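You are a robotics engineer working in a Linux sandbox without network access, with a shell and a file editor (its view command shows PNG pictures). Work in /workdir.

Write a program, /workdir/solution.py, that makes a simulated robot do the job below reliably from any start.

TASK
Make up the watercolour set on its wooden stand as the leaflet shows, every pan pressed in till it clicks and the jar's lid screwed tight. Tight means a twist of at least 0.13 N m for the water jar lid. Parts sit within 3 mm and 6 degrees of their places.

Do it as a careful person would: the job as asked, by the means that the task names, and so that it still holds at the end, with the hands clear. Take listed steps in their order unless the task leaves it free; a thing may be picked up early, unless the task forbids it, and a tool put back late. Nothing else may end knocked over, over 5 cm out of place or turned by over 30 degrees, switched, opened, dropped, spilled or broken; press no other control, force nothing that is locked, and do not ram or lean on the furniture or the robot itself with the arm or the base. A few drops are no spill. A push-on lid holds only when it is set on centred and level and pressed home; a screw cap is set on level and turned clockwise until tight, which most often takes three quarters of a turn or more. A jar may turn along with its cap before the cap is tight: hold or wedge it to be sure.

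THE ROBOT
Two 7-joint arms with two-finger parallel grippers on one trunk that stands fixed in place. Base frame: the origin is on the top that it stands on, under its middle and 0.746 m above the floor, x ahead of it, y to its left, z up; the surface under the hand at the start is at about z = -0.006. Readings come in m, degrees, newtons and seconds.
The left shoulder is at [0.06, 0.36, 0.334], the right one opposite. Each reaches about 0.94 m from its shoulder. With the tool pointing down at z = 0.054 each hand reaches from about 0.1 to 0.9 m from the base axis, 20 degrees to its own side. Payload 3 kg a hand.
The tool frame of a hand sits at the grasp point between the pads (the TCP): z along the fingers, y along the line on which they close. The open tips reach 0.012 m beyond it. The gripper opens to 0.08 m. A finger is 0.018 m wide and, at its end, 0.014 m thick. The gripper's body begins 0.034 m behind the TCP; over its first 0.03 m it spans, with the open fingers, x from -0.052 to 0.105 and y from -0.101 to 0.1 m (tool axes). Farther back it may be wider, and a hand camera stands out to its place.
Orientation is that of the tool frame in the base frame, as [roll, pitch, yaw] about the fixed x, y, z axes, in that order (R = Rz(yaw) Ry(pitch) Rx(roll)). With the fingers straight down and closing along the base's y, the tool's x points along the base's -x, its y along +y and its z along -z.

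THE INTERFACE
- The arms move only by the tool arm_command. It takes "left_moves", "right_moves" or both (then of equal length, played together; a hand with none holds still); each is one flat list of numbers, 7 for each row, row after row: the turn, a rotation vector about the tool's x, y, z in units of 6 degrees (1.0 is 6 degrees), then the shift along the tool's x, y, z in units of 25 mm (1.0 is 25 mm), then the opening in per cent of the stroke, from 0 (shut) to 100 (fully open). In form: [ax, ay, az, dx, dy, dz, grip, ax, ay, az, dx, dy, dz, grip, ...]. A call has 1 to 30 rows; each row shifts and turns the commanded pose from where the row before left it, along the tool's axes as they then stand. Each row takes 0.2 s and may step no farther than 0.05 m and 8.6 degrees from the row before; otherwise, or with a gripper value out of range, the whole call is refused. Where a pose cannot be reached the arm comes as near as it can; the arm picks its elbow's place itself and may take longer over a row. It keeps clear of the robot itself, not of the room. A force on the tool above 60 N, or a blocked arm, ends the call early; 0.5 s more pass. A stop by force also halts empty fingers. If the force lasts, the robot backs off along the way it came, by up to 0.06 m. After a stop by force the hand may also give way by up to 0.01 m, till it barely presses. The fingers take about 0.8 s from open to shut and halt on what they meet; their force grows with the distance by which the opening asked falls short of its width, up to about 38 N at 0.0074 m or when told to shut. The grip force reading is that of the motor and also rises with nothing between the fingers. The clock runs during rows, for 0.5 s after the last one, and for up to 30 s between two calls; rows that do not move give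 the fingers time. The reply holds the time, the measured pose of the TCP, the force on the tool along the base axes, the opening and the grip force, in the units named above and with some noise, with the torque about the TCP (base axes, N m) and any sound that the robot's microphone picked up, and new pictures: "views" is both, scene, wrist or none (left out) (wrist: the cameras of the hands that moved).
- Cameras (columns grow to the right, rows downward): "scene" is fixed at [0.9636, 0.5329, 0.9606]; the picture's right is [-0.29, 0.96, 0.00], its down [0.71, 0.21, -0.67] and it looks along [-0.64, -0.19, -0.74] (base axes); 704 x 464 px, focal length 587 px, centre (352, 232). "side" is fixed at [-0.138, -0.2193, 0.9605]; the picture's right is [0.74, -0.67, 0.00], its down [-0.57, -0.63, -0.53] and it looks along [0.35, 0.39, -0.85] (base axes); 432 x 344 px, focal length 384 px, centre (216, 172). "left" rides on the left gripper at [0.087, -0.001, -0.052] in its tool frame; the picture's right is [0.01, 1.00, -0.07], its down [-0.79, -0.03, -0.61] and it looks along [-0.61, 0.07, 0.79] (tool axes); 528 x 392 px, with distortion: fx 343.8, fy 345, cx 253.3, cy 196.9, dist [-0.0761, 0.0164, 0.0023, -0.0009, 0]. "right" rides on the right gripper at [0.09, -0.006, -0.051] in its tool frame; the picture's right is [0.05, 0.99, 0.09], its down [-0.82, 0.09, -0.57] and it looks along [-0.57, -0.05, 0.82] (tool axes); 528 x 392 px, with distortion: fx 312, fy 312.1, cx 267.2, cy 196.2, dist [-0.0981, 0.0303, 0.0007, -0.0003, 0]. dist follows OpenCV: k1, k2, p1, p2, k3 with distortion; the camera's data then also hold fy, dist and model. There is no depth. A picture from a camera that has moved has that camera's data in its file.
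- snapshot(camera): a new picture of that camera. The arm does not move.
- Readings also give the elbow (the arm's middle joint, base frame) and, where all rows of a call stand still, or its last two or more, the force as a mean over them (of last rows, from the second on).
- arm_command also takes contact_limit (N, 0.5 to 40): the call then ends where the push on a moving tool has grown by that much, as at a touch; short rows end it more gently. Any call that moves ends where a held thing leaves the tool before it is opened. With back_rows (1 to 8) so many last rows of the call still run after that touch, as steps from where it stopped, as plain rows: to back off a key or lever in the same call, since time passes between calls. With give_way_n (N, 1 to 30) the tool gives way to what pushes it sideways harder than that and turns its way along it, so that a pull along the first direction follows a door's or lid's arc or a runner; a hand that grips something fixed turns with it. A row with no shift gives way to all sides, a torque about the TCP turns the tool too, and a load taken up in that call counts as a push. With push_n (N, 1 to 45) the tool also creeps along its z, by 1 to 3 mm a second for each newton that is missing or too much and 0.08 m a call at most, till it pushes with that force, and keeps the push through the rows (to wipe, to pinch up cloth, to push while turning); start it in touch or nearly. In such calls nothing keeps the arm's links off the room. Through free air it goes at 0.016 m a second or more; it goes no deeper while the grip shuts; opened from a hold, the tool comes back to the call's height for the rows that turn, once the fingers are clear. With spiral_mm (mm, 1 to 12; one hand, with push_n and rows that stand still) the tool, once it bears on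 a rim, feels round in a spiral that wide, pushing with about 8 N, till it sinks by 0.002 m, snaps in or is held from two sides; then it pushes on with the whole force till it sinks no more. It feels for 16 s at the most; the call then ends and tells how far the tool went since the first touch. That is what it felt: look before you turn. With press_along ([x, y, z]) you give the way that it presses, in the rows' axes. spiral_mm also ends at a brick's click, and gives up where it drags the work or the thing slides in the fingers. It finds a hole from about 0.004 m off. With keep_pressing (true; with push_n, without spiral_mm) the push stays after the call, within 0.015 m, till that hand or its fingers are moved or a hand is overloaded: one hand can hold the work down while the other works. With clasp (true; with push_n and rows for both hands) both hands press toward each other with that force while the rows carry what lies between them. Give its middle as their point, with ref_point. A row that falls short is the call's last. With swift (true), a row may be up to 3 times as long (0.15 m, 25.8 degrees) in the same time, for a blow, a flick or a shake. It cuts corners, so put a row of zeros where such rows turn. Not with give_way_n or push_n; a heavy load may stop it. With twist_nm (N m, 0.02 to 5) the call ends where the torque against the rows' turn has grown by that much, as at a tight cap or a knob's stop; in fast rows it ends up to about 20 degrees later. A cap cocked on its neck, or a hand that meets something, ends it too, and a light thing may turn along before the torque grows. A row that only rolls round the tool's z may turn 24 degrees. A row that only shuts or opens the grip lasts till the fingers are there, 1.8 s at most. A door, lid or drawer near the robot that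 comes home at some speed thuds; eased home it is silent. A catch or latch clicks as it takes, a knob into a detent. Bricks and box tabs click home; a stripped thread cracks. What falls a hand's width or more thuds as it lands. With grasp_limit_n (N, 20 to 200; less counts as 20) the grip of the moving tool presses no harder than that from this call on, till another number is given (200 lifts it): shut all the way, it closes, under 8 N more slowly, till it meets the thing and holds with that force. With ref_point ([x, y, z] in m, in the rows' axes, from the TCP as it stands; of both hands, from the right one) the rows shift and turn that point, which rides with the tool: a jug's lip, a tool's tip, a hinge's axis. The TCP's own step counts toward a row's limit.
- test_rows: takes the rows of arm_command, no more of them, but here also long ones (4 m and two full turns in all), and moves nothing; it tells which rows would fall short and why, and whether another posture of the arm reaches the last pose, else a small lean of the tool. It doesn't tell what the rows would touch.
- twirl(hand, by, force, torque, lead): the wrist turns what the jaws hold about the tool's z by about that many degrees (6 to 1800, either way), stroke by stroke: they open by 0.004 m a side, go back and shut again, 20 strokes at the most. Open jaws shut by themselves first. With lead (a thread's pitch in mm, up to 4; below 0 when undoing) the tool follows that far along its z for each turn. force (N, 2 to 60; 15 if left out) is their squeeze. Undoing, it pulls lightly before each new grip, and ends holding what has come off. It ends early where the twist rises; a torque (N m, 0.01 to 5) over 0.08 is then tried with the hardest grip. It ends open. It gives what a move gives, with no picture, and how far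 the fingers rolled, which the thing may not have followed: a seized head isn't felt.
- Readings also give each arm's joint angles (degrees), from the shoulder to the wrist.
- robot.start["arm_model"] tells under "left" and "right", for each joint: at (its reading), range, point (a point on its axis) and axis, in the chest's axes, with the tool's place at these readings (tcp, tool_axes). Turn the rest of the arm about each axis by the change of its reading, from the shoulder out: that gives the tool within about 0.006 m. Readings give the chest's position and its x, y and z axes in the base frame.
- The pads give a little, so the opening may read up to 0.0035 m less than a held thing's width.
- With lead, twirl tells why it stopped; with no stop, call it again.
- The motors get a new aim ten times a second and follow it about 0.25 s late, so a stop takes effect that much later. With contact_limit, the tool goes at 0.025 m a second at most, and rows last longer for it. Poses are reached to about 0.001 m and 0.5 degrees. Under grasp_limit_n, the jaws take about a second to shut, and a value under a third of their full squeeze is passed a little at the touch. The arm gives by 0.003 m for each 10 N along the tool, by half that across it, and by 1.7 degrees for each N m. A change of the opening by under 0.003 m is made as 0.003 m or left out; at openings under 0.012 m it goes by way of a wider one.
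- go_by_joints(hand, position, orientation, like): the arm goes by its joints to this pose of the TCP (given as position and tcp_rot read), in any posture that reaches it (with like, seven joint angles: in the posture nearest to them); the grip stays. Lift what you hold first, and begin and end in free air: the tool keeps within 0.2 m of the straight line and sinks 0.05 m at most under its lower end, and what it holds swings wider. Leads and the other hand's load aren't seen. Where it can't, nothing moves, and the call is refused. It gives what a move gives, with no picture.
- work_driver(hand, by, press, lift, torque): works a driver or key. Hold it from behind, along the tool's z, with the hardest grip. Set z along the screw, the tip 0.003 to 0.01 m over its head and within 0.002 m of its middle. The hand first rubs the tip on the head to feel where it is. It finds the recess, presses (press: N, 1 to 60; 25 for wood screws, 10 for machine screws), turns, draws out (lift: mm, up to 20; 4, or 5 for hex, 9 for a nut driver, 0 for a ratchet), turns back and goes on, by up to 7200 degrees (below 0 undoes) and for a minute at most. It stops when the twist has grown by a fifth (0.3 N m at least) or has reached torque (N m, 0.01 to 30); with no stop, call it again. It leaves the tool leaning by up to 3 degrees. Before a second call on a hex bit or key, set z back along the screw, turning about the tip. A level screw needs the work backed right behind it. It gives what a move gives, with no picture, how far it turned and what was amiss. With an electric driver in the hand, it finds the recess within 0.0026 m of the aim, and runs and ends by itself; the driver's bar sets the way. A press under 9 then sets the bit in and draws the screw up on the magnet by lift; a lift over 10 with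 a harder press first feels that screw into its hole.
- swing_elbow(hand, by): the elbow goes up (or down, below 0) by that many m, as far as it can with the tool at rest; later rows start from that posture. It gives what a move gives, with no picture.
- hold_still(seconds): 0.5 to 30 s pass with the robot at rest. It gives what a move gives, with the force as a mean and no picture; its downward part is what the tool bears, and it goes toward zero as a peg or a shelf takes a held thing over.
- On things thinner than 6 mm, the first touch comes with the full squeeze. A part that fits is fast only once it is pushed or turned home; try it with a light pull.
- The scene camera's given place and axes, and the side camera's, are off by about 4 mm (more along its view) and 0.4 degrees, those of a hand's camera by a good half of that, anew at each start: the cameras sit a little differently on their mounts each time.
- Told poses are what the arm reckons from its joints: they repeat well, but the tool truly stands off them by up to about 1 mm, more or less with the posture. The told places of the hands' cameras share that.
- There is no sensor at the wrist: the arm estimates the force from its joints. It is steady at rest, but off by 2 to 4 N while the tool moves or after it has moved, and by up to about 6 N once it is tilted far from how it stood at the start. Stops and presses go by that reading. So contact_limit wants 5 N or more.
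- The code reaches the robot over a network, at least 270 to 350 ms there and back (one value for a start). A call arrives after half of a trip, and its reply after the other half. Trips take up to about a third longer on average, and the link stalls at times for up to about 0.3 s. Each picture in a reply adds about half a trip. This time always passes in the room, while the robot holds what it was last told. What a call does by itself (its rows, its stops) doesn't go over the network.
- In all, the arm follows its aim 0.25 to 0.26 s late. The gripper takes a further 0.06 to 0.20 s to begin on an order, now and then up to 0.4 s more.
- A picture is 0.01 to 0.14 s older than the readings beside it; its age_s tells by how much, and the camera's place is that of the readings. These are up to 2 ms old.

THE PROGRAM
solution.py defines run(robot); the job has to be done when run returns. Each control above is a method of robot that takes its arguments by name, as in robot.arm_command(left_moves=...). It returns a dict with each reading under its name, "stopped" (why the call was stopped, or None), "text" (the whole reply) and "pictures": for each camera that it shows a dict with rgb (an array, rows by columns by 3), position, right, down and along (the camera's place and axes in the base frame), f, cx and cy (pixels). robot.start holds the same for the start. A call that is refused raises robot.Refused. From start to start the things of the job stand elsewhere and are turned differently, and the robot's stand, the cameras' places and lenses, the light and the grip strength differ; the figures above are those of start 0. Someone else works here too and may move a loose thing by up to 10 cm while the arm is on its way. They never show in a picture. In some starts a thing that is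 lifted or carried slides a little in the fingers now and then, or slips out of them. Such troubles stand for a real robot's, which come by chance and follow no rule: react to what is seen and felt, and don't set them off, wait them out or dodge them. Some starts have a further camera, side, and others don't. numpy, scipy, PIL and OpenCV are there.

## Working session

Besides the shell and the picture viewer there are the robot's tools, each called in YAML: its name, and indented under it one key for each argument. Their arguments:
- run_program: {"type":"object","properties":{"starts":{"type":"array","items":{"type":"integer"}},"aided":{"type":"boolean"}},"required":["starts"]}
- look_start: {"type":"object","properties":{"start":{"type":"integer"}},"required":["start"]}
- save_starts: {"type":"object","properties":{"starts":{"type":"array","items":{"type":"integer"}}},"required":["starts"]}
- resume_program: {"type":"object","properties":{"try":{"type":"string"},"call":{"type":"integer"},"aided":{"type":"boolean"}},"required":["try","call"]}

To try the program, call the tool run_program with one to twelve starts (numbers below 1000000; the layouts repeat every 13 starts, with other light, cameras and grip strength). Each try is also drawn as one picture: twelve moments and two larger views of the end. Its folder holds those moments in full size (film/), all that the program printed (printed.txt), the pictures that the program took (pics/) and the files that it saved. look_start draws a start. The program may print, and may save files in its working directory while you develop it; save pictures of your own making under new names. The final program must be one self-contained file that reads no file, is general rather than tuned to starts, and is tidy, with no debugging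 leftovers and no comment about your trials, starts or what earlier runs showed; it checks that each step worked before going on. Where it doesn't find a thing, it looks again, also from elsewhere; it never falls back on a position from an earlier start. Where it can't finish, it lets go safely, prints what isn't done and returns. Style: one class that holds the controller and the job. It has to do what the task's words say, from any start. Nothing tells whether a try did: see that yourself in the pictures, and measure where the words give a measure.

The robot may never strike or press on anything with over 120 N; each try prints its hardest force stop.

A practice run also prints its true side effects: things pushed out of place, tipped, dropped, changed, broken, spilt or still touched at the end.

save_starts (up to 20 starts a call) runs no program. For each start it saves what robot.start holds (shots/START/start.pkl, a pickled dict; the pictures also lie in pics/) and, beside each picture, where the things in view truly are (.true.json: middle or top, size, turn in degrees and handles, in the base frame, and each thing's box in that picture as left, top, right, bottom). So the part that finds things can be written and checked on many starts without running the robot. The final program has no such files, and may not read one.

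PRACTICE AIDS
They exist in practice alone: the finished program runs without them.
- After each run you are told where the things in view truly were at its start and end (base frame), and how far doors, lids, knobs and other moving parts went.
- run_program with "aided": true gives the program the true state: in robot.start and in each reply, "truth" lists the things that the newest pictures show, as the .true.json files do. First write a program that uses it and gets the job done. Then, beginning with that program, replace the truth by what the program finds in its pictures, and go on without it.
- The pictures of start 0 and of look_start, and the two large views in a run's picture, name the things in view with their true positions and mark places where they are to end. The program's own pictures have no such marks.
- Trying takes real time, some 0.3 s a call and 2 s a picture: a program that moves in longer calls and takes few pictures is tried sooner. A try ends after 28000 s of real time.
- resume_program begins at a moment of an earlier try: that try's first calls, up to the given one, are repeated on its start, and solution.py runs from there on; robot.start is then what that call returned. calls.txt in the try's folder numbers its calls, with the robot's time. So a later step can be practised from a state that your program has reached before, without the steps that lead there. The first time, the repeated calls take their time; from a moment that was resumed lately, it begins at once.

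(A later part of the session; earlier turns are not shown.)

```bash
cd /workdir && cat src/30* src/40*
```

```text
# ---------------------------------------------------------------- pictures and edge models

# An edge model has one row for each sample: its point, the edge's direction, the normal of the face that shows it,
# the direction of its brighter side (or zeros), and how far a round shaft's outline lies beside the point.
POINT, TANGENT, FACING, BRIGHT, BULGE = slice(0, 3), slice(3, 6), slice(6, 9), slice(9, 12), slice(12, 13)
ANY, UP, DOWN, INWARD, OUTWARD = (0, 0, 0), (0, 0, 1), (0, 0, -1), (-1, 0, 0), (1, 0, 0)


def edge(start, end, count, bright=ANY, facing=UP, bulge=0.0):
    way = np.subtract(end, start)
    shares = 0.06 + 0.88 * (np.arange(count) + 0.5) / count
    return np.array([np.r_[start + share * way, way / norm(way), facing, bright, bulge] for share in shares])


def moved(pose, edges):
    """The edge model in another frame; the pose may also scale it."""
    size = norm(pose[:3, X])
    directions = edges[:, 3:12].reshape(-1, 3, 3) @ pose[:3, :3].T / size
    return np.c_[apply(pose, edges[:, POINT]), directions.reshape(-1, 9), edges[:, BULGE] * size]


def rectangle(pose, length, width, spacing, bright=ANY, facing=UP):
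    """A rectangle's edges in the pose's xy plane."""
    return moved(pose, np.vstack([
        moved(turn(Z, angle), edge((a / 2, -b / 2, 0), (a / 2, b / 2, 0), int(b / spacing) + 1, bright, facing))
        for angle, a, b in ((0, length, width), (90, width, length), (180, length, width), (270, width, length))]))


def circle(pose, radius, count, bright=ANY, facing=UP):
    sample = edge((radius, -1, 0), (radius, 1, 0), 1, bright, facing)
    return np.vstack([moved(pose @ turn(Z, 360 * i / count), sample) for i in range(count)])


def posts(length, width, low, high, count):
    """The upright edges of a box, once for each face that shows them."""
    return np.vstack([edge((x * length / 2, y * width / 2, low), (x * length / 2, y * width / 2, high), count, ANY, facing)
                      for x in (-1, 1) for y in (-1, 1) for facing in ((x, 0, 0), (0, y, 0))])


def shaft(height, profile, spacing):
    """The outline of a round shaft along x, with a profile of (x, radius) pairs."""
    xs, radii = np.transpose(profile)
    return np.vstack([edge((x - 1, 0, height), (x + 1, 0, height), 1, ANY, ANY, sign * np.interp(x, xs, radii))
                      for x in np.arange(xs[0] + 2, xs[-1], spacing) for sign in (-1, 1)])


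def scaling(size):
    return np.diag([size, size, size, 1.0])


def box_corners(low, high):
    return np.array([(x, y, z) for x in (low[X], high[X]) for y in (low[Y], high[Y]) for z in (low[Z], high[Z])], float)


def make_picture(data, side, tool, opening, mount):
    """A hand camera's picture with its pose (eye) and a mask of what the fingers leave free."""
    told = shift(*np.multiply(data['position'], 1000))
    told[:3, :3] = Rotation.from_matrix(np.transpose([data['right'], data['down'], data['along']])).as_matrix()
    rgb = np.asarray(data['rgb'], np.float32)
    picture = Record(rgb=rgb, side=side, tool=tool, told=told, eye=told @ mount, free=np.zeros(rgb.shape[:2], np.uint8),
                     focal=np.array([data['f'], data.get('fy', data['f'])]), centre=np.array([data['cx'], data['cy']]),
                     dist=data.get('dist', np.zeros(5)))
    picture.free[3:-3, 3:-3] = 1
    inner = opening / 2
    for sign in (-1, 1):
        knuckle = box_corners((-10, inner, -10), (10, inner + 15, -8))
        for end in (box_corners((-9, inner, 0), (9, inner + 14, 12)), box_corners((-11, inner, -40), (11, inner + 28, -34))):
            cover(picture, apply(tool, np.vstack([knuckle, end]) * [1, sign, 1]))
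    return picture


def to_pixels(picture, points):
    """Pixels of points given in the camera's frame; those far outside its view come out negative."""
    depth = np.maximum(points[..., Z], 1e-3)
    x, y = points[..., X] / depth, points[..., Y] / depth
    k1, k2, p1, p2, k3 = picture.dist
    r = np.minimum(x * x + y * y, 2.5)
    grow = 1 + r * (k1 + r * (k2 + r * k3))
    bent = np.stack([x * grow + 2 * p1 * x * y + p2 * (r + 2 * x * x), y * grow + p1 * (r + 2 * y * y) + 2 * p2 * x * y], -1)
    return np.where(r[..., None] < 2.5, picture.centre + picture.focal * bent, -1000)


def project(picture, points):
    return to_pixels(picture, apply(inv(picture.eye), points))


def lookup(image, pixels, how=cv2.INTER_LINEAR):
    """The image's values at pixels (n, 2) or (n, m, 2); zero outside it."""
    pixels = np.asarray(pixels, np.float32)
    values = cv2.remap(image, pixels.reshape(len(pixels), -1, 2), None, how)
    return values.reshape(pixels.shape[:-1] + image.shape[2:])


def is_free(picture, pixels):
    return lookup(picture.free, pixels, cv2.INTER_NEAREST) > 0


def cover(picture, points):
    """Marks the hull of the points as hiding what lies behind it."""
    pixels = project(picture, points)
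    pixels = pixels[pixels[:, 0] > -1000]
    if len(pixels):
        hull = cv2.convexHull(np.round(pixels).astype(np.int32))
        cv2.fillConvexPoly(picture.free, hull, 0)
        cv2.polylines(picture.free, [hull], True, 0, 5)


def hidden(points, eye, solids):
    """Which of the points the solids hide from an eye."""
    if not len(solids) or not len(points):
        return np.zeros(len(points), bool)
    shares = np.linspace(0.1, 0.93, 28)[:, None, None] ** 2
    return (distances(points + shares * (eye - points), solids) < 0.5).any((0, 2))


def in_view(picture, edges, solids=()):
    """The samples of a model, given in the camera's frame, as they show: points, pixels, normals, visibility."""
    beside = np.cross(edges[:, TANGENT], edges[:, POINT])
    points = edges[:, POINT] + edges[:, BULGE] * beside / norm(beside, axis=1, keepdims=True)
    pixels = to_pixels(picture, points)
    along = to_pixels(picture, points + 0.1 * edges[:, TANGENT]) - pixels
    normals = along[:, ::-1] * [1, -1] / np.maximum(norm(along, axis=1, keepdims=True), 1e-9)
    facing = (edges[:, FACING] * points).sum(1) <= -0.25 * norm(points, axis=1) * norm(edges[:, FACING], axis=1)
    shown = facing & is_free(picture, pixels)
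    shown[shown] = ~hidden(apply(picture.eye, points[shown]), picture.eye[:3, 3], solids)
    return Record(points=points, bulge=points - edges[:, POINT], pixels=pixels, normals=normals, facing=facing, shown=shown)


def match_edges(picture, edges, reach, solids):
    """Finds for each sample the best edge within reach pixels across it."""
    view = in_view(picture, edges, solids)
    steps = np.arange(-reach - 3, reach + 3.01, 1 / 3)
    across = view.pixels[:, None] + steps[:, None] * view.normals[:, None]
    along = view.normals[:, None, ::-1] * [-1, 1]
    profile = np.mean([lookup(picture.rgb, across + offset * along) for offset in range(-2, 3)], 0)
    slope = 3 * gaussian_filter1d(profile, 2, axis=1, order=1)
    strength = norm(slope, axis=2) * np.sqrt(130 / (profile.mean(2) + 20))
    brighter = ((to_pixels(picture, view.points + 0.1 * edges[:, BRIGHT]) - view.pixels) * view.normals).sum(1)
    peaks = (strength >= np.roll(strength, 1, 1)) & (strength >= np.roll(strength, -1, 1)) & (np.abs(steps) <= reach)
    peaks &= (slope.sum(2) * np.sign(brighter)[:, None] >= 0) & is_free(picture, across)
    merit = peaks * np.sqrt(strength) * np.exp(-0.5 * (steps / reach) ** 2)
    rows, best = np.arange(len(edges)), merit.argmax(1).clip(1, len(steps) - 2)
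    before, top, after = (strength[rows, best + i] for i in (-1, 0, 1))
    offset = steps[best] + ((before - after) / np.minimum(before - 2 * top + after, -1e-6)).clip(-1, 1) / 6
    view.found = view.pixels + offset[:, None] * view.normals
    view.evidence = view.shown[:, None] * peaks * np.clip((strength - 3) / 6, 0, 1)
    view.weights = view.evidence[rows, best]
    return view


def vote(evidence, slopes):
    """The change of parameters that puts most samples on an edge, from the evidence across each and its slopes."""
    random = np.random.default_rng(0)
    draws = 1.3 * random.normal(size=(6000, slopes.shape[1]))
    fine = 1 / np.maximum(np.sqrt((slopes ** 2).mean(0)), 1.5)
    for blur in (4, 2.5, 2):
        smooth = gaussian_filter1d(evidence, blur, axis=1) * blur * 2.5
        columns = np.rint(3 * draws @ slopes.T + evidence.shape[1] // 2).astype(int).clip(0, evidence.shape[1] - 1)
        scores = smooth[np.arange(len(slopes)), columns].sum(1) - 0.005 * len(slopes) * (draws ** 2).sum(1)
        best = draws[np.argsort(-scores)[:60]]
        draws = np.vstack([best, np.repeat(best, 25, 0) + 0.7 * fine * random.normal(size=(1500, len(fine)))])
    return best[0]


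def fit_edges(pictures, place, spread, reaches, solids=(), voting=False):
    """Fits parameters, each starting at zero and known to within its spread, so that a model meets the edges.

    place(parameters, picture) gives the model in that camera's frame. Edges are looked for within each of the reaches
    in turn; with voting, the first one is searched as a whole. The result holds the parameters, the share of the shown
    samples that lie on an edge (quality), and the number and the share of the samples that show.
    """
    spread = np.asarray(spread, float)
    values = np.zeros(len(spread))

    def misses(values):
        parts = []
        for picture, view in zip(pictures, views):
            points = place(values * spread, picture)[:, POINT] + view.bulge
            parts.append(((to_pixels(picture, points) - view.found) * view.normals).sum(1))
        return np.concatenate(parts)[shown]

    for reach in reaches:
        views = [match_edges(picture, place(values * spread, picture), reach, solids) for picture in pictures]
        shown = np.concatenate([view.shown for view in views])
        if not shown.any():
            return Record(values=0 * spread, count=0, shown=0.0, quality=0.0)
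        weights = np.concatenate([view.weights for view in views])[shown]
        start = misses(values)
        slopes = np.transpose([(misses(values + 1e-3 * unit) - start) / 1e-3 for unit in np.eye(len(values))])
        if voting:
            values, voting = vote(np.vstack([view.evidence for view in views])[shown], slopes), False
            continue
        change = np.zeros(len(values))
        for tolerance in np.geomspace(reach, max(reach / 6, 0.4), 5):
            trust = weights / (1 + ((start + slopes @ change) / tolerance) ** 2) / 0.6 ** 2
            change = -np.linalg.solve((slopes.T * trust) @ slopes + np.eye(len(values)), (slopes.T * trust) @ start + values)
        values = values + change
    leeway = np.maximum(170 / np.concatenate([view.points[:, Z] for view in views])[shown], 1)
    return Record(values=values * spread, count=shown.sum(), shown=shown.sum() / sum(view.facing.sum() for view in views),
                  quality=np.mean(weights * (np.abs(misses(values)) < leeway)))


def plane_view(picture, plane, half, step):
    """The picture laid flat on a plane, half (x, y) around its origin: the colours, and where they are valid."""
    xs, ys = (np.arange(-int(extent / step), int(extent / step) + 1) * step for extent in half)
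    grid = np.stack([*np.meshgrid(xs, ys), np.zeros((len(ys), len(xs)))], -1)
    pixels = project(picture, grid @ plane[:3, :3].T + plane[:3, 3])
    return lookup(picture.rgb, pixels), is_free(picture, pixels)


def scan(picture, outline, plane, half, step, angles, count):
    """The poses on a plane at which a flat outline fits the picture's edges best, as (score, pose) pairs."""
    margin = int(norm(outline[:, :2], axis=1).max() / step) + 2
    colours, valid = plane_view(picture, plane, np.add(half, margin * step), step)
    colours = cv2.GaussianBlur(np.sqrt(colours + 20), (0, 0), 0.8)
    across, down = (cv2.Sobel(colours, -1, i, 1 - i, scale=1 / 8) for i in (1, 0))
    energy = (across ** 2 + down ** 2).sum(2) + 0.25 ** 2
    valid = cv2.erode(valid.astype(np.uint8), np.ones((5, 5), np.uint8))
    straight, slanted = valid * (across ** 2 - down ** 2).sum(2) / energy, valid * 2 * (across * down).sum(2) / energy
    maps = [(-np.cos(twice) * straight - np.sin(twice) * slanted).astype(np.float32)
            for twice in np.arange(24) * np.pi / 12]
    rows, columns = np.subtract(valid.shape, 2 * margin)
    best, best_angle = np.zeros((2, rows, columns), np.float32)
    for angle in angles:
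        score = np.zeros_like(best)
        for x, y, _, tx, ty in moved(turn(Z, angle), outline)[:, :5]:
            row, column = margin + round(y / step), margin + round(x / step)
            score += maps[round(np.arctan2(ty, tx) / np.pi * 24) % 24][row:row + rows, column:column + columns]
        best_angle[score > best] = angle
        best = np.maximum(best, score)
    peaks = np.argwhere((best == cv2.dilate(best, np.ones((7, 7), np.uint8))) & (best > 0.25 * len(outline)))
    return [(best[row, column] / len(outline),
             plane @ shift((column - columns // 2) * step, (row - rows // 2) * step) @ turn(Z, float(best_angle[row, column])))
            for row, column in sorted(peaks, key=lambda peak: -best[tuple(peak)])[:count]]


def colours_at(picture, points, solids=()):
    """The colours at those of the points that show."""
    pixels = project(picture, points)
    return lookup(picture.rgb, pixels)[is_free(picture, pixels) & ~hidden(points, picture.eye[:3, 3], solids)]


# ---------------------------------------------------------------- the set, at its nominal size

# The stand's frame lies in the middle of its top face: x toward the dishes' end, y toward the brush rests.
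BOARD, BOARD_HEIGHT, WELL_DEPTH = (310, 200), 17.0, 5.0
PAN_WELLS = [[(-132 + 26.5 * i, y) for i in range(6)] for y in (-12, -68)]  # in the order of the leaflet's steps
PAN_ORDER = [1, 5, 0, 2, 3, 4, *range(6, 12)]  # the two by the rests are held by their long sides, so they go in first
ERASER_WELL, DISH_WELLS, JAR_WELL = (50, -40), [(116, -67), (116, -5)], (116, 63)
NOTCHES, NOTCH_FLOOR = [(-60, 82.5), (-60, 57), (-60, 31.5)], 8.0
RESTS, REST_HALF = [(-110, 57.2, 7), (-10, 57.2, 7)], (4, 38.8, 7)
STAND_EDGES = np.vstack(
    [rectangle(shift(*well), 21.8, 32.8, 8, OUTWARD) for row in PAN_WELLS for well in row]
    + [circle(shift(*well), 24.6, 24, OUTWARD) for well in DISH_WELLS]
    + [rectangle(shift(*ERASER_WELL), 23.2, 53.2, 7, OUTWARD), rectangle(shift(*JAR_WELL), 43.1, 43.1, 7, OUTWARD),
       rectangle(np.eye(4), *BOARD, 9)])
TRAY_FLOOR, RACK_FLOOR = 7.0, 15.0
CLICK_DEPTH = 1.7  # how far a pan sinks as it clicks
LID_FLOOR, LID_TRAVEL, LID_PITCH = 36.2, 5.5, 3.0  # where the lid meets the thread, and how it goes down from there
TABLE_TINT = (0.97, 1.0, 1.03)

# The easel's frame lies on the table under the middle of the leaflet's lower edge.
EASEL_DEPTH = 230.0
SHEET_SIZE, SHEET = (411, 294), shift(z=6) @ turn(X, 60) @ shift(y=147)
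PLAN = SHEET @ shift(123.3, -84.8) @ scaling(134 / BOARD[X])  # the stand's frame in the drawing "from above"
PLAN_EDGES = rectangle(np.eye(4), *BOARD, 15, OUTWARD)
EASEL_EDGES = np.vstack([rectangle(SHEET, *SHEET_SIZE, 15), moved(PLAN, PLAN_EDGES)])


def spots(xs, ys, z):
    return np.array([(x, y, z) for x in xs for y in ys], float)


def find_stand(pictures):
    """The stand's pose and its size against the nominal one, or None."""
    guesses = []
    for picture in pictures:
        eye = picture.eye
        plane = shift(*(eye[:3, 3] + eye[:3, Z] * (BOARD_HEIGHT - 5 - eye[Z, 3]) / eye[Z, Z]))
        for size in (0.95, 1.0, 1.05, 1.1):
            outline = moved(scaling(size), STAND_EDGES[1::4])
            guesses += [(score, pose, size, picture)
                        for score, pose in scan(picture, outline, plane, (330, 330), 4, range(0, 360, 3), 1)]
    for _, pose, size, picture in sorted(guesses, key=lambda guess: -guess[0])[:6]:
        for shown, spread, reaches in (([picture], [6, 6, 0.1, 0, 0, 2, 0.03], (6, 4, 2)),
                                       (pictures, [6, 6, 8, 0, 0, 2, 0.03], (5, 4, 3))):
            fit = fit_edges(shown, lambda v, p: moved(inv(p.eye) @ pose @ to_pose(v) @ scaling(size + v[6]), STAND_EDGES),
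                            spread, reaches)
            pose, size = pose @ to_pose(fit.values), size + fit.values[6]
            if len(shown) == 1 and fit.quality < 0.65:
                break
        else:
            return pose, size
    return None


def find_easel(pictures, stand, table):
    """The easel's pose (with its size), looked for behind the stand by the leaflet's white margin, or None."""
    margin, beyond = (rectangle(SHEET, SHEET_SIZE[X] + more, SHEET_SIZE[Y] + more, 45)[:, POINT] for more in (-16, 20))
    beyond = np.vstack([beyond[beyond[:, Z] < 200], apply(PLAN, spots((-145, 30, 80), (-40, 15), 0))])
    behind = shift(z=table - stand[Z, 3]) @ stand
    places = np.concatenate([behind @ shift(x, y) @ turn(Z, np.arange(-27, 28, 3))
                             for x in range(-220, 201, 12) for y in range(100, 370, 10)])

    def whiteness(points):
        total, count = 0, 3
        for picture in pictures:
            pixels = project(picture, points)
            total += lookup((np.clip(picture.rgb.min(2) / 200, 0, 1) - 0.7) * picture.free, pixels).sum(1)
            count += is_free(picture, pixels).sum(1)
        return total / count

    fits = []
    for size in (0.88, 0.95, 1.02, 1.09, 1.16):
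        guesses = places @ scaling(size)
        for pose in guesses[np.argsort(whiteness(apply(guesses, beyond)) - whiteness(apply(guesses, margin)))[:4]]:
            fit = fit_edges(pictures, lambda v, p: moved(inv(p.eye) @ pose @ to_pose(v) @ scaling(1 + v[6]), EASEL_EDGES),
                            [10, 10, 1, 0.3, 0, 3, 0.03], (12, 8, 5, 3, 2))
            fits.append((fit.quality, pose @ to_pose(fit.values) @ scaling(1 + fit.values[6])))
    quality, pose = max(fits, key=lambda fit: fit[0])
    return pose if quality > 0.4 else None
```

```bash
cd /workdir && cat src/45* src/50*
```

```text
# ---------------------------------------------------------------- the loose parts

SQUARELY, ALL_ROUND = range(0, 360, 90), range(0, 360, 18)
LEANS = (0, 12, -12, 24, 36, -24, 47, -32, 53, 60, 70)


def make_hold(tips, headings, leans=LEANS, cost=0.0, width=None, roll=0, short=0.0):
    """A way to hold a part: with the fingertips at that height, at any of the headings and leans.

    Width is that of a place narrower than the part; short is how far above its seat the part may be let go.
    """
    return Record(tips=tips, turns=[(heading, lean) for lean in leans for heading in headings],
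                  cost=cost, width=width, roll=roll, short=short)


def make_kind(name, extent, outline, foot, edges, paint, symmetry, holds, floor=0.0):
    """A kind of part, described standing on z = 0 and kept in a frame at its middle.

    Its top's outline and its foot serve to find it, the edges to locate it from close by and the paint spots to
    tell its colour. It is the same again after a turn by symmetry, and it starts on a floor that high above the table.
    """
    middle = shift(z=-extent[Z] / 2)
    return Record(name=name, half=np.divide(extent, 2), outline=moved(middle, outline), paint=apply(middle, paint),
                  contour=moved(middle, np.vstack([outline] + foot)), edges=moved(middle, np.vstack(edges)),
                  symmetry=symmetry, round=symmetry < 90, long=extent[X] > 100, holds=holds, floor=floor,
                  fallen=False, colour=None)


def make_stick(name, profile, paint_end):
    """A pencil or brush along x, with a profile of (x, radius) pairs; it is painted from its butt to paint_end."""
    (butt, butt_radius), shape = profile[0], shaft(4.5, profile, 2)
    shape = shape[(shape[:, X] > paint_end) | (np.arange(len(shape)) % 6 < 2)]
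    ends = [edge((x, -2, z), (x, 2, z), 3) for x, z in ((butt, butt_radius + 4), (paint_end, 8.6))]
    holds = [make_hold(0.5, (0, 180), LEANS[:5], abs(roll) / 10, roll=roll, short=abs(roll) / 8)
             for roll in (0, 8, -8, 15, -15, 20, -20)]
    return make_kind(name, (184, 9, 9), np.vstack([edge((-75, y, 4.5), (75, y, 4.5), 16) for y in (-4.5, 4.5)]), [],
                     [shape] + ends, spots(np.arange(butt + 2, paint_end - 1, 2.5), (-1.5, 1.5), 4.5), 360, holds, RACK_FLOOR)


def make_fallen(name, extent, symmetry, marks=(), paint_xs=(-4, 0, 4), neck=0.0, colour=None):
    """A box-shaped part that has fallen on its head or on its side, with its top and any neck toward x."""
    length, width, height = np.subtract(extent, (neck, 0, 0))
    top = rectangle(shift(-neck / 2, z=height), length, width, 3, ANY, SKYLINE)
    foot = rectangle(shift(-neck / 2, z=0.5), length, width, 4, ANY, OUTWARD)
    sides = moved(shift(-neck / 2), posts(length, width, 2, height - 2, int(height / 7)))
    kind = make_kind(name, extent, top, [foot], [top, foot, sides, *marks], spots(paint_xs, np.arange(-2, 3) * width / 6, height),
                     symmetry, [make_hold(height / 3, SQUARELY, LEANS[:9])])
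    kind.fallen, kind.colour = True, colour
    return kind


SKYLINE = (-0.9, 0, 0.44)  # the facing of a top edge that only shows against the background
PAN_SHELL = [rectangle(shift(z=13.6), 21.3, 32.4, 2.5, INWARD), rectangle(shift(z=0.8), 21, 32, 4, ANY, OUTWARD),
             posts(21, 32, 2, 12, 2)]
PAN_PAINT = [rectangle(shift(z=14.2), 18.6, 29.8, 4, OUTWARD, (0.7, 0, 0.7)),
             rectangle(shift(z=5.3), 21.3, 32.4, 4, DOWN, OUTWARD)]
PAN, PALE_PAN = (make_kind(
    'pan', (21, 32, 14.5), rectangle(shift(z=14), 20, 31, 4, ANY, SKYLINE),
    [rectangle(shift(z=5.3), 21.3, 32.4, 4, ANY, OUTWARD)], edges,
    spots((-6, 0, 6), range(-10, 11, 5), 14.3), 180, [make_hold(6.5, SQUARELY, LEANS[:7]), make_hold(10.5, (90, 270), LEANS[:7], 3, short=4.5)],
    TRAY_FLOOR) for edges in (PAN_SHELL + PAN_PAINT, PAN_SHELL))
ERASER = make_kind(
    'eraser', (22, 52, 16), rectangle(shift(z=15.3), 21.5, 51.5, 4), [],
    [rectangle(shift(z=15.3), 21.5, 51.5, 3), rectangle(shift(z=0.8), 22, 52, 4, ANY, OUTWARD), posts(21.5, 51.5, 2, 14, 2)],
    spots((-6, 0, 6), range(-21, 22, 7), 16), 180, [make_hold(6.5, SQUARELY)])
DISH = make_kind(
    'dish', (48.2, 48.2, 18), circle(shift(z=17.6), 24.2, 40, INWARD), [],
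    [circle(shift(z=17.6), 24, 48), circle(shift(z=17.8), 20.9, 36, OUTWARD, OUTWARD),
     circle(shift(z=0.5), 23.1, 36, ANY, OUTWARD)],
    spots(range(-14, 15, 7), range(-14, 15, 7), 17), 18, [make_hold(7, ALL_ROUND)])
JAR = make_kind(
    'jar', (42.2, 42.2, 45), rectangle(shift(z=34.7), 42.2, 42.2, 5, ANY, SKYLINE),
    [rectangle(shift(z=0.5), 42, 42, 5, ANY, OUTWARD), circle(shift(z=45), 12.6, 20, OUTWARD)],
    [rectangle(shift(z=34.7), 42.2, 42.2, 5), circle(shift(z=45), 16, 24, INWARD), circle(shift(z=45), 12.6, 24, OUTWARD),
     rectangle(shift(z=0.5), 42, 42, 5, ANY, OUTWARD), posts(42, 42, 2, 33, 4)],
    np.vstack([spots((-16, 16), (-16, 16), 35), circle(shift(z=42), 16, 12)[:, POINT]]), 90,
    [make_hold(18, SQUARELY), make_hold(36.5, ALL_ROUND, cost=2, width=32)])
LID = make_kind(
    'lid', (40, 40, 12.3), circle(shift(z=12.3), 19.6, 36, ANY, SKYLINE), [circle(shift(z=0.3), 19.9, 36, DOWN, OUTWARD)],
    [circle(shift(z=12.3), 19.6, 60, ANY, SKYLINE), circle(shift(z=0.3), 19.9, 60, DOWN, OUTWARD)],
    spots(range(-12, 13, 6), range(-12, 13, 6), 12.3), 18, [make_hold(2.5, ALL_ROUND)])
PENCIL = make_stick('pencil', [(-84.8, 4.4), (67, 4.4), (87, 0.5)], 67.2)
WASH_BRUSH = make_stick('wash brush', [(-88, 2.6), (-62, 4.5), (55, 4.5), (74, 3.5), (81, 4.4), (95, 0.5)], 54.5)
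ROUND_BRUSH = make_stick('round brush', [(-88, 2.6), (-62, 4.4), (55, 4.4), (72, 2.5), (78, 2.9), (89, 0.5)], 54.5)
FALLEN = [
    *(make_fallen('pan', (14, width, height), 360, [edge((-1.7, -width / 2, height), (-1.7, width / 2, height), 8, INWARD)],
                  (0.6, 2, 3.4)) for width, height in ((32.2, 21.2), (21.2, 32.2))),
    make_fallen('pan', (21, 32, 14.5), 180, colour='white'),
    make_fallen('eraser', (16, 52, 22), 180), make_fallen('eraser', (16, 22, 52), 180),
    make_fallen('jar', (45, 42.2, 42.2), 360, [shaft(21.1, [(13, 16), (22.5, 16)], 1.5),
                                              circle(shift(22.5, z=21.1) @ turn(Y, 90), 16, 36, ANY, OUTWARD)], (-16, -5, 6), 10.3)]

COLOURS = {
    'white': (205, 204, 198), 'yellow': (205, 182, 25), 'orange': (215, 105, 30), 'red': (175, 28, 34),
    'pink': (212, 135, 175), 'green': (35, 135, 45), 'blue': (30, 55, 165), 'grey': (130, 130, 134),
    'purple': (98, 45, 150), 'brown': (105, 56, 36), 'teal': (20, 142, 140), 'black': (32, 32, 35),
    'pale pink': (205, 165, 155), 'light blue': (140, 175, 190)}
PRINTED = {  # the pans' colours on the leaflet, against a brightness of 100 for the wood around them
    'white': (201, 189, 171), 'yellow': (201, 141, 29), 'orange': (203, 74, 34), 'red': (151, 27, 39),
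    'pink': (203, 87, 117), 'green': (35, 83, 30), 'blue': (32, 48, 127), 'grey': (91, 87, 83),
    'purple': (68, 38, 100), 'brown': (78, 38, 30), 'teal': (28, 105, 93), 'black': (28, 25, 23)}
STICKS = {'yellow': PENCIL, 'blue': WASH_BRUSH, 'red': ROUND_BRUSH}


def resized(kind, size):
    changes = {name: moved(scaling(size), getattr(kind, name)) for name in ('outline', 'contour', 'edges')}
    changes.update({name: getattr(kind, name) * size for name in ('half', 'paint', 'floor')})
    return Record(**{**vars(kind), **changes})


def fit_pose(pictures, edges, pose, spread, solids=()):
    """Fits a model's pose, known to within a spread of shifts and turns along its own axes."""
    distance = min(norm(picture.eye[:3, 3] - pose[:3, 3]) for picture in pictures)
    reach = int(min(900 * max(spread[:3]) / distance, 60)) + 4
    fit = fit_edges(pictures, lambda v, p: moved(inv(p.eye) @ pose @ to_pose(v), edges), spread, (reach, 2, 2), solids, True)
    fit.pose = pose @ to_pose(fit.values)
    return fit


def locate(pictures, kind, pose, solids, tilt):
    """Fits a part's pose as lying level, unless it meets the edges clearly better with a tilt of about that much."""
    level = shift(*pose[:3, 3]) @ turn(Z, heading_of(pose))
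    fit = fit_pose(pictures, kind.edges, level, (4, 3, 0, 0, 0, 2) if kind.long else (3, 3, 2, 0, 0, 4), solids)
    for start in [fit.pose] + [pose] * int(tilt_of(pose) > 1):
        if tilt and fit.quality < 0.9 and not kind.long:
            tilted = fit_pose(pictures, kind.edges, start, (2, 2, 2.5, tilt, tilt, 3), solids)
            if tilted.quality > fit.quality + 0.06 and tilt_of(tilted.pose) > 4:
                fit = tilted
    return fit


def slide_along(picture, kind, pose):
    """A stick's pose, either way round and shifted along it, at which its outline and its paint best meet the picture."""
    poses = np.array([pose @ flip @ shift(x) for flip in turn(Z, [0, 180]) for x in range(-44, 45, 2)])
    view = match_edges(picture, np.vstack([moved(inv(picture.eye) @ pose, kind.edges) for pose in poses]), 1.3, ())
    outlined = np.where(view.shown, view.weights, 0.7).reshape(len(poses), -1)
    pixels = project(picture, apply(poses, kind.paint))
    colours = lookup(picture.rgb, pixels) + 10
    tints = colours / colours.mean(2, keepdims=True) - 1
    paint = np.median(tints, (0, 1))
    painted = np.where(is_free(picture, pixels), np.clip(tints @ paint / (0.8 * paint @ paint + 0.01), 0, 1), 0.7)
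    return poses[(outlined.mean(1) + 1.5 * painted.reshape(len(poses), -1, 2).max(2).mean(1)).argmax()]


def overlap(kind, pose, other):
    return norm((inv(pose) @ other)[:2, 3] / kind.half[:2]) < 1.6


def sightings(picture, kind, floor, count):
    """The poses at which the picture shows something like the kind's outline on a floor of that height."""
    eye, top = picture.eye, kind.outline[0, Z]
    distance = (floor + kind.half[Z] + top - eye[Z, 3]) / eye[Z, Z]
    plane = shift(*(eye[:3, 3] + eye[:3, Z] * distance)) @ turn(Z, heading_of(eye))
    angles = [0] if kind.round else np.arange(0, 180 if kind.long else kind.symmetry, min(6, 0.4 * distance / kind.half.max()))
    peaks = scan(picture, kind.outline, plane, (0.85 * distance, 0.7 * distance), distance / 280, angles, 10 * count)
    poses = [pose @ shift(z=-top) for _, pose in peaks]
    if not kind.long:
        return [pose @ flip for pose in poses[:count] for flip in turn(Z, range(0, kind.symmetry, 180))]
    poses = [pose for i, pose in enumerate(poses) if not any(overlap(kind, other, pose) for other in poses[:i])]
    fits = [fit_pose([picture], shaft(0, [(-55, 4.5), (55, 4.5)], 6), pose, (0, 3, 0, 0, 0, 2)) for pose in poses[:count]]
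    return [slide_along(picture, kind, fit.pose) for fit in fits if fit.quality > 0.5]


def misfit(colours, paint, light, doubt):
    """How unlike a paint most of the colours are, allowing for sheen and for a light that is only roughly known."""
    if not len(colours):
        return np.inf
    gain, sheen, hue = (grid.reshape(-1, 1) for grid in np.meshgrid(
        np.geomspace(0.25, 2.2, 30), np.linspace(0, 150, 11), np.radians(range(-15, 16, 5))))
    tints = Rotation.from_rotvec(hue * np.full(3, 3 ** -0.5)).apply(paint).clip(0)
    looks = np.minimum(np.hypot(gain * tints, sheen), 255)
    costs = (((colours[:, None] - looks) / (6 + 0.04 * looks.max(1, keepdims=True))) ** 2).sum(2)
    costs += ((np.log(gain / light) / doubt) ** 2 + (sheen / gain / 50) ** 2 + (hue / 0.12) ** 2).ravel()
    return np.percentile(costs.min(1), 70)


# ---------------------------------------------------------------- the job

HOVER = 100.0  # how far from a part the hand begins and ends its work on it
SURVEY = [(280, 430, 0, 25), (400, 200, 0, 5), (230, 70, -40, 20)]  # the left hand's first views: x, y, heading, lean
TALL = 315.0  # how high a thing that has not been seen may stand
LET_GO = 3.5  # how much wider than a part the fingers open beside its neighbours
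PRESSES, TIGHT = (26, 40, 52, 55), 0.2  # the presses on a pan in N, and the twist for the lid in N m
GIVE = 0.31  # how far the arm gives for each newton
WIGGLES = ((0, 0), (1, 0), (-1, 0), (0, 0.8), (0, -0.8), (2.2, 0), (-2.2, 0), (0, 0))  # where a part feels for its seat
TRIES = 12  # how often a part is worked on at the most
LIKE, SURE = 16.0, 0.5  # the greatest colour misfit and the least edge quality of a part that is recognised


def require(condition, trouble):
    if not condition:
        raise RuntimeError(trouble)


class WatercolourJob:
    """Drives both arms, keeps track of the things on the table and does the job."""

    def __init__(self, robot):
        self.robot = robot
        self.state = dict(robot.start)
        self.sounds = []
        self.aim = {side: self.tool(side) for side in SIDES}  # the commanded poses, which rows start from
        self.opening = {side: STROKE for side in SIDES}
        self.mount = {side: np.eye(4) for side in SIDES}  # corrections to the hand cameras' told places
        self.cast = {side: np.ones(3) for side in SIDES}  # how each hand camera shows grey
        self.side = 'left'  # the arm at work
        self.stand = self.size = self.table = self.easel = None
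        self.home = None  # where the stand was first seen
        self.backdrop = []  # as solids: the leaflet, and the room behind it, where anything may stand
        self.parts = []
        self.supports, self.rails = [], []  # as solids: the tray and the rack, and the rack's rails
        self.bare_spots = []  # where parts have lain, and others can be set down
        self.venture = None  # the hand and the tool pose that it last set out for
        self.balked = []  # the ventures in which something went wrong
        self.work = None  # the tool pose at which the hand is at work, for as long as it is down among the things
        self.held = self.hold = self.girth = None  # the part in the fingers, its pose in the tool frame and its width

    # ------------------------------------------------------------ controller

    def call(self, control, **arguments):
        try:
            reply = getattr(self.robot, control)(**arguments)
        except self.robot.Refused as refusal:
            raise RuntimeError(f'{control} is refused ({refusal})') from refusal
        self.state.update(reply)
        self.sounds.append(str(reply.get('heard')))
        return reply

    def tool(self, side=None):
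        side = side or self.side
        pose = shift(*np.multiply(self.state[side + '_position'], 1000))
        pose[:3, :3] = Rotation.from_euler('xyz', self.state[side + '_tcp_rot'], degrees=True).as_matrix()
        return pose

    def joints(self, side):
        return np.array(self.state[side + '_joint angles'], float)

    def width(self):
        return 1000 * self.state[self.side + '_gripper_width']

    def force(self):
        return np.array(self.state[self.side + '_contact_force'], float)

    def rows(self, goals, pace):
        """Rows that lead in straight lines through the goals, pace millimetres each at the most."""
        rows, here = [], self.aim[self.side]
        for goal in goals:
            start, way = here, to_vector(inv(here) @ goal)
            count = int(max(norm(way[:3]) / pace, norm(way[3:]) / 6)) + 1
            for i in range(1, count + 1):
                step = to_vector(inv(here) @ start @ to_pose(way * i / count))
                rows += [*step[3:] / 6, *step[:3] / 25, 100 * self.opening[self.side] / STROKE]
                here = here @ to_pose(step)
        return [float(number) for number in rows]

    def glide(self, *goals, pace=20.0, **options):
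        """Moves the tool in straight lines through the goals; with none, it stands still for a row."""
        goals = goals or [self.aim[self.side]]
        rows = self.rows(goals, pace)
        for first in range(0, len(rows), 7 * 30):
            reply = self.call('arm_command', **{self.side + '_moves': rows[first:first + 7 * 30]}, **options)
            if reply['stopped']:
                break
        self.aim[self.side] = self.tool() if reply['stopped'] else goals[-1]
        return reply

    def nudge(self, *goals, **options):
        """Glides through the goals, making up for how far the tool now stands off its commanded pose."""
        lag = inv(self.tool()) @ self.aim[self.side]
        return self.glide(*(goal @ lag for goal in goals), **options)

    def set_opening(self, opening):
        self.opening[self.side] = min(opening, STROKE)
        self.glide()

    def take_picture(self):
        data = self.glide(views='wrist')['pictures'][self.side]
        return make_picture(data, self.side, self.tool(), self.width(), self.mount[self.side])

    # ------------------------------------------------------------ keeping clear

    def fixtures(self):
        return MAST + FEET['left'] + FEET['right'] + self.backdrop

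    def things(self, but=None):
        """The stand, the tray, the rack and the parts as solids."""
        if self.stand is None:
            return []
        solids = [solid(self.stand @ shift(z=-20), (*np.multiply(BOARD, self.size / 2), 20))] + self.supports[:1] + self.rails
        solids += [solid(self.stand @ shift(*np.multiply(rest, self.size)), np.multiply(REST_HALF, self.size)) for rest in RESTS]
        for part in self.parts:
            if part.found and part is not but:
                half = part.kind.half
                solids.append(solid(part.pose, (0, 0, half[Z]), half[X]) if part.kind.round else solid(part.pose, half))
        return solids

    def tall_things(self, side, other_posture):
        """The mast, the easel and the other arm, which the controller gives a wide berth."""
        other = OTHER[side]
        balls = arm_balls(other, link_frames(other, other_posture))
        arm = [solid(shift(*ball), pad=radius) for ball, radius in zip(balls, ARM_RADII)]
        return MAST + padded(self.backdrop, 4) + padded(FEET[other], 26) + padded(arm, 20)

    def low_things(self, height=55):
        """A layer that holds what lies on the table, and the easel too for as long as that is not found."""
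        return [solid(np.eye(4), (3000, 3000, TALL if self.easel is None else self.table + height))]

    def arm_gap(self, side, frames, tall):
        """The least gap between the arm in each posture and the robot or the room."""
        balls = arm_balls(side, frames)
        return np.min([clearance(balls, ARM_RADII, tall), self_clearance(balls) - 8,
                       clearance(balls[..., WRIST_BALLS, :], ARM_RADII[WRIST_BALLS], padded(FEET[side], 10)),
                       clearance(balls[..., LOWER_BALLS, :], ARM_RADII[LOWER_BALLS],
                                 padded(self.low_things(15) + self.things(), 10))], 0)

    def best_postures(self, side, tracks):
        """For tracks of tool poses (n, k, 4, 4): the cost of each and the posture to begin it in."""
        options = postures(side, tracks)
        options = np.take_along_axis(options, np.argsort(strain(options))[..., :24, None], -2)
        costs = strain(options)
        valid = np.isfinite(costs)
        if valid.any():
            costs[valid] += crowding(self.arm_gap(side, link_frames(side, options[valid]), self.tall_things(side, PARKED)), 0, 38)
        total = costs[:, -1]
        for k in range(tracks.shape[1] - 2, -1, -1):
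            steps = np.nan_to_num(np.abs(options[:, k, :, None] - options[:, k + 1, None]).max(-1))
            total = np.maximum(costs[:, k], (total[:, None] + (steps / 45) ** 2).min(-1))
        total = total + 0.2 * costs[:, 0] + np.nan_to_num(np.abs(options[:, 0] - self.joints(side)).max(-1)) / 400
        return total.min(1), options[np.arange(len(total)), 0, total.argmin(1)]

    def hand_points(self):
        """Points on the working hand and on what it holds, in the tool frame."""
        points = gripper_points(self.width())
        if self.held:
            points = np.vstack([points, apply(self.hold, box_corners(-self.held.kind.half, self.held.kind.half))])
        return points

    def gaps(self, joints, tall):
        """For postures of the working arm: the gaps of the hand to the table's things and to the rest, and of the arm."""
        frames = link_frames(self.side, joints)
        points = apply(frames[-1], self.hand_points())
        return np.array([clearance(points, 0, self.low_things()), clearance(points, 0, tall + FEET[self.side]),
                         self.arm_gap(self.side, frames, tall)])

    def way_is_clear(self, start, end, tall):
        """Whether turning all joints evenly from one posture to the other keeps clear of everything."""
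        share = np.linspace(0, 1, int(np.abs(end - start).max() / 3) + 3)[:, None]
        joints = start + share * (end - start)
        path = link_frames(self.side, joints)[-1][:, :3, 3]
        if (norm(path - path[0] - share * (path[-1] - path[0]), axis=1).max() > 180
                or path[:, Z].min() < min(path[0, Z], path[-1, Z]) - 35):
            return False
        return all(gaps.min() >= min(22, gaps[0] - 2, gaps[-1] - 2) for gaps in self.gaps(joints, tall))

    def route(self, goal, refused):
        """Postures that lead to the goal by clear joint moves, leaving out the refused moves."""
        side = self.side
        start, tall = self.joints(side), self.tall_things(side, self.joints(OTHER[side]))
        nodes = [(swing, lean, 0, bend, 0, 180 - lean - bend, roll) for swing in range(-105, 141, 35)
                 for lean, bend in ((-55, 140), (-30, 130), (5, 100)) for roll in (-160, -50, 60)]
        for share in (0, 0.5, 1):
            near = start + share * (goal - start)
            pose = link_frames(side, near)[-1]
            aside = [shift(z=lift) @ pose for lift in (50, 120, 220, 330)] + [backed(pose, 90)]
            aside += [shift(x, y, 50) @ pose for x, y in ((-90, 0), (90, 0), (0, -90), (0, 90))]
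            for options in postures(side, aside):
                costs = strain(options) + np.nan_to_num(np.abs(options - near).max(-1)) / 30
                if np.isfinite(costs.min()):
                    nodes.append(options[costs.argmin()])
        nodes = np.vstack([start, goal, np.array(nodes)[self.gaps(nodes, tall).min(0) > 25]])
        lengths = np.abs(nodes[:, None] - nodes).max(-1) + 60
        for end in refused:
            lengths[0, np.abs(nodes - end).max(-1) < 3] = 0
        clear = set()
        while True:
            before = dijkstra(lengths, indices=0, return_predecessors=True)[1]
            require(before[1] >= 0, 'the arm has no clear way')
            chain = [1]
            while chain[0] != 0:
                chain.insert(0, before[chain[0]])
            for a, b in zip(chain, chain[1:]):
                if (a, b) not in clear and not self.way_is_clear(nodes[a], nodes[b], tall):
                    lengths[a, b] = lengths[b, a] = 0
                    break
                clear.add((a, b))
            else:
                return nodes[chain[1:]]

    def travel(self, goal):
        """Takes the arm to a posture through free air."""
        refused = []
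        for _ in range(10):
            for stop in self.route(goal, refused):
                pose = link_frames(self.side, stop)[-1]
                angles = Rotation.from_matrix(pose[:3, :3]).as_euler('xyz', degrees=True)
                try:
                    reply = self.call('go_by_joints', hand=self.side, position=(pose[:3, 3] / 1000).tolist(),
                                      orientation=angles.tolist(), like=stop.tolist())
                except RuntimeError:
                    refused.append(stop)
                    break
                self.aim[self.side], refused = self.tool() if reply['stopped'] else pose, []
                require(not reply['stopped'], 'the arm was stopped on its way')
            else:
                return
        raise RuntimeError('the arm refuses the way')

    def use(self, side):
        """Makes this arm the one at work; the other one goes out of its way."""
        if side != self.side:
            self.travel(PARKED)
            self.side = side
```

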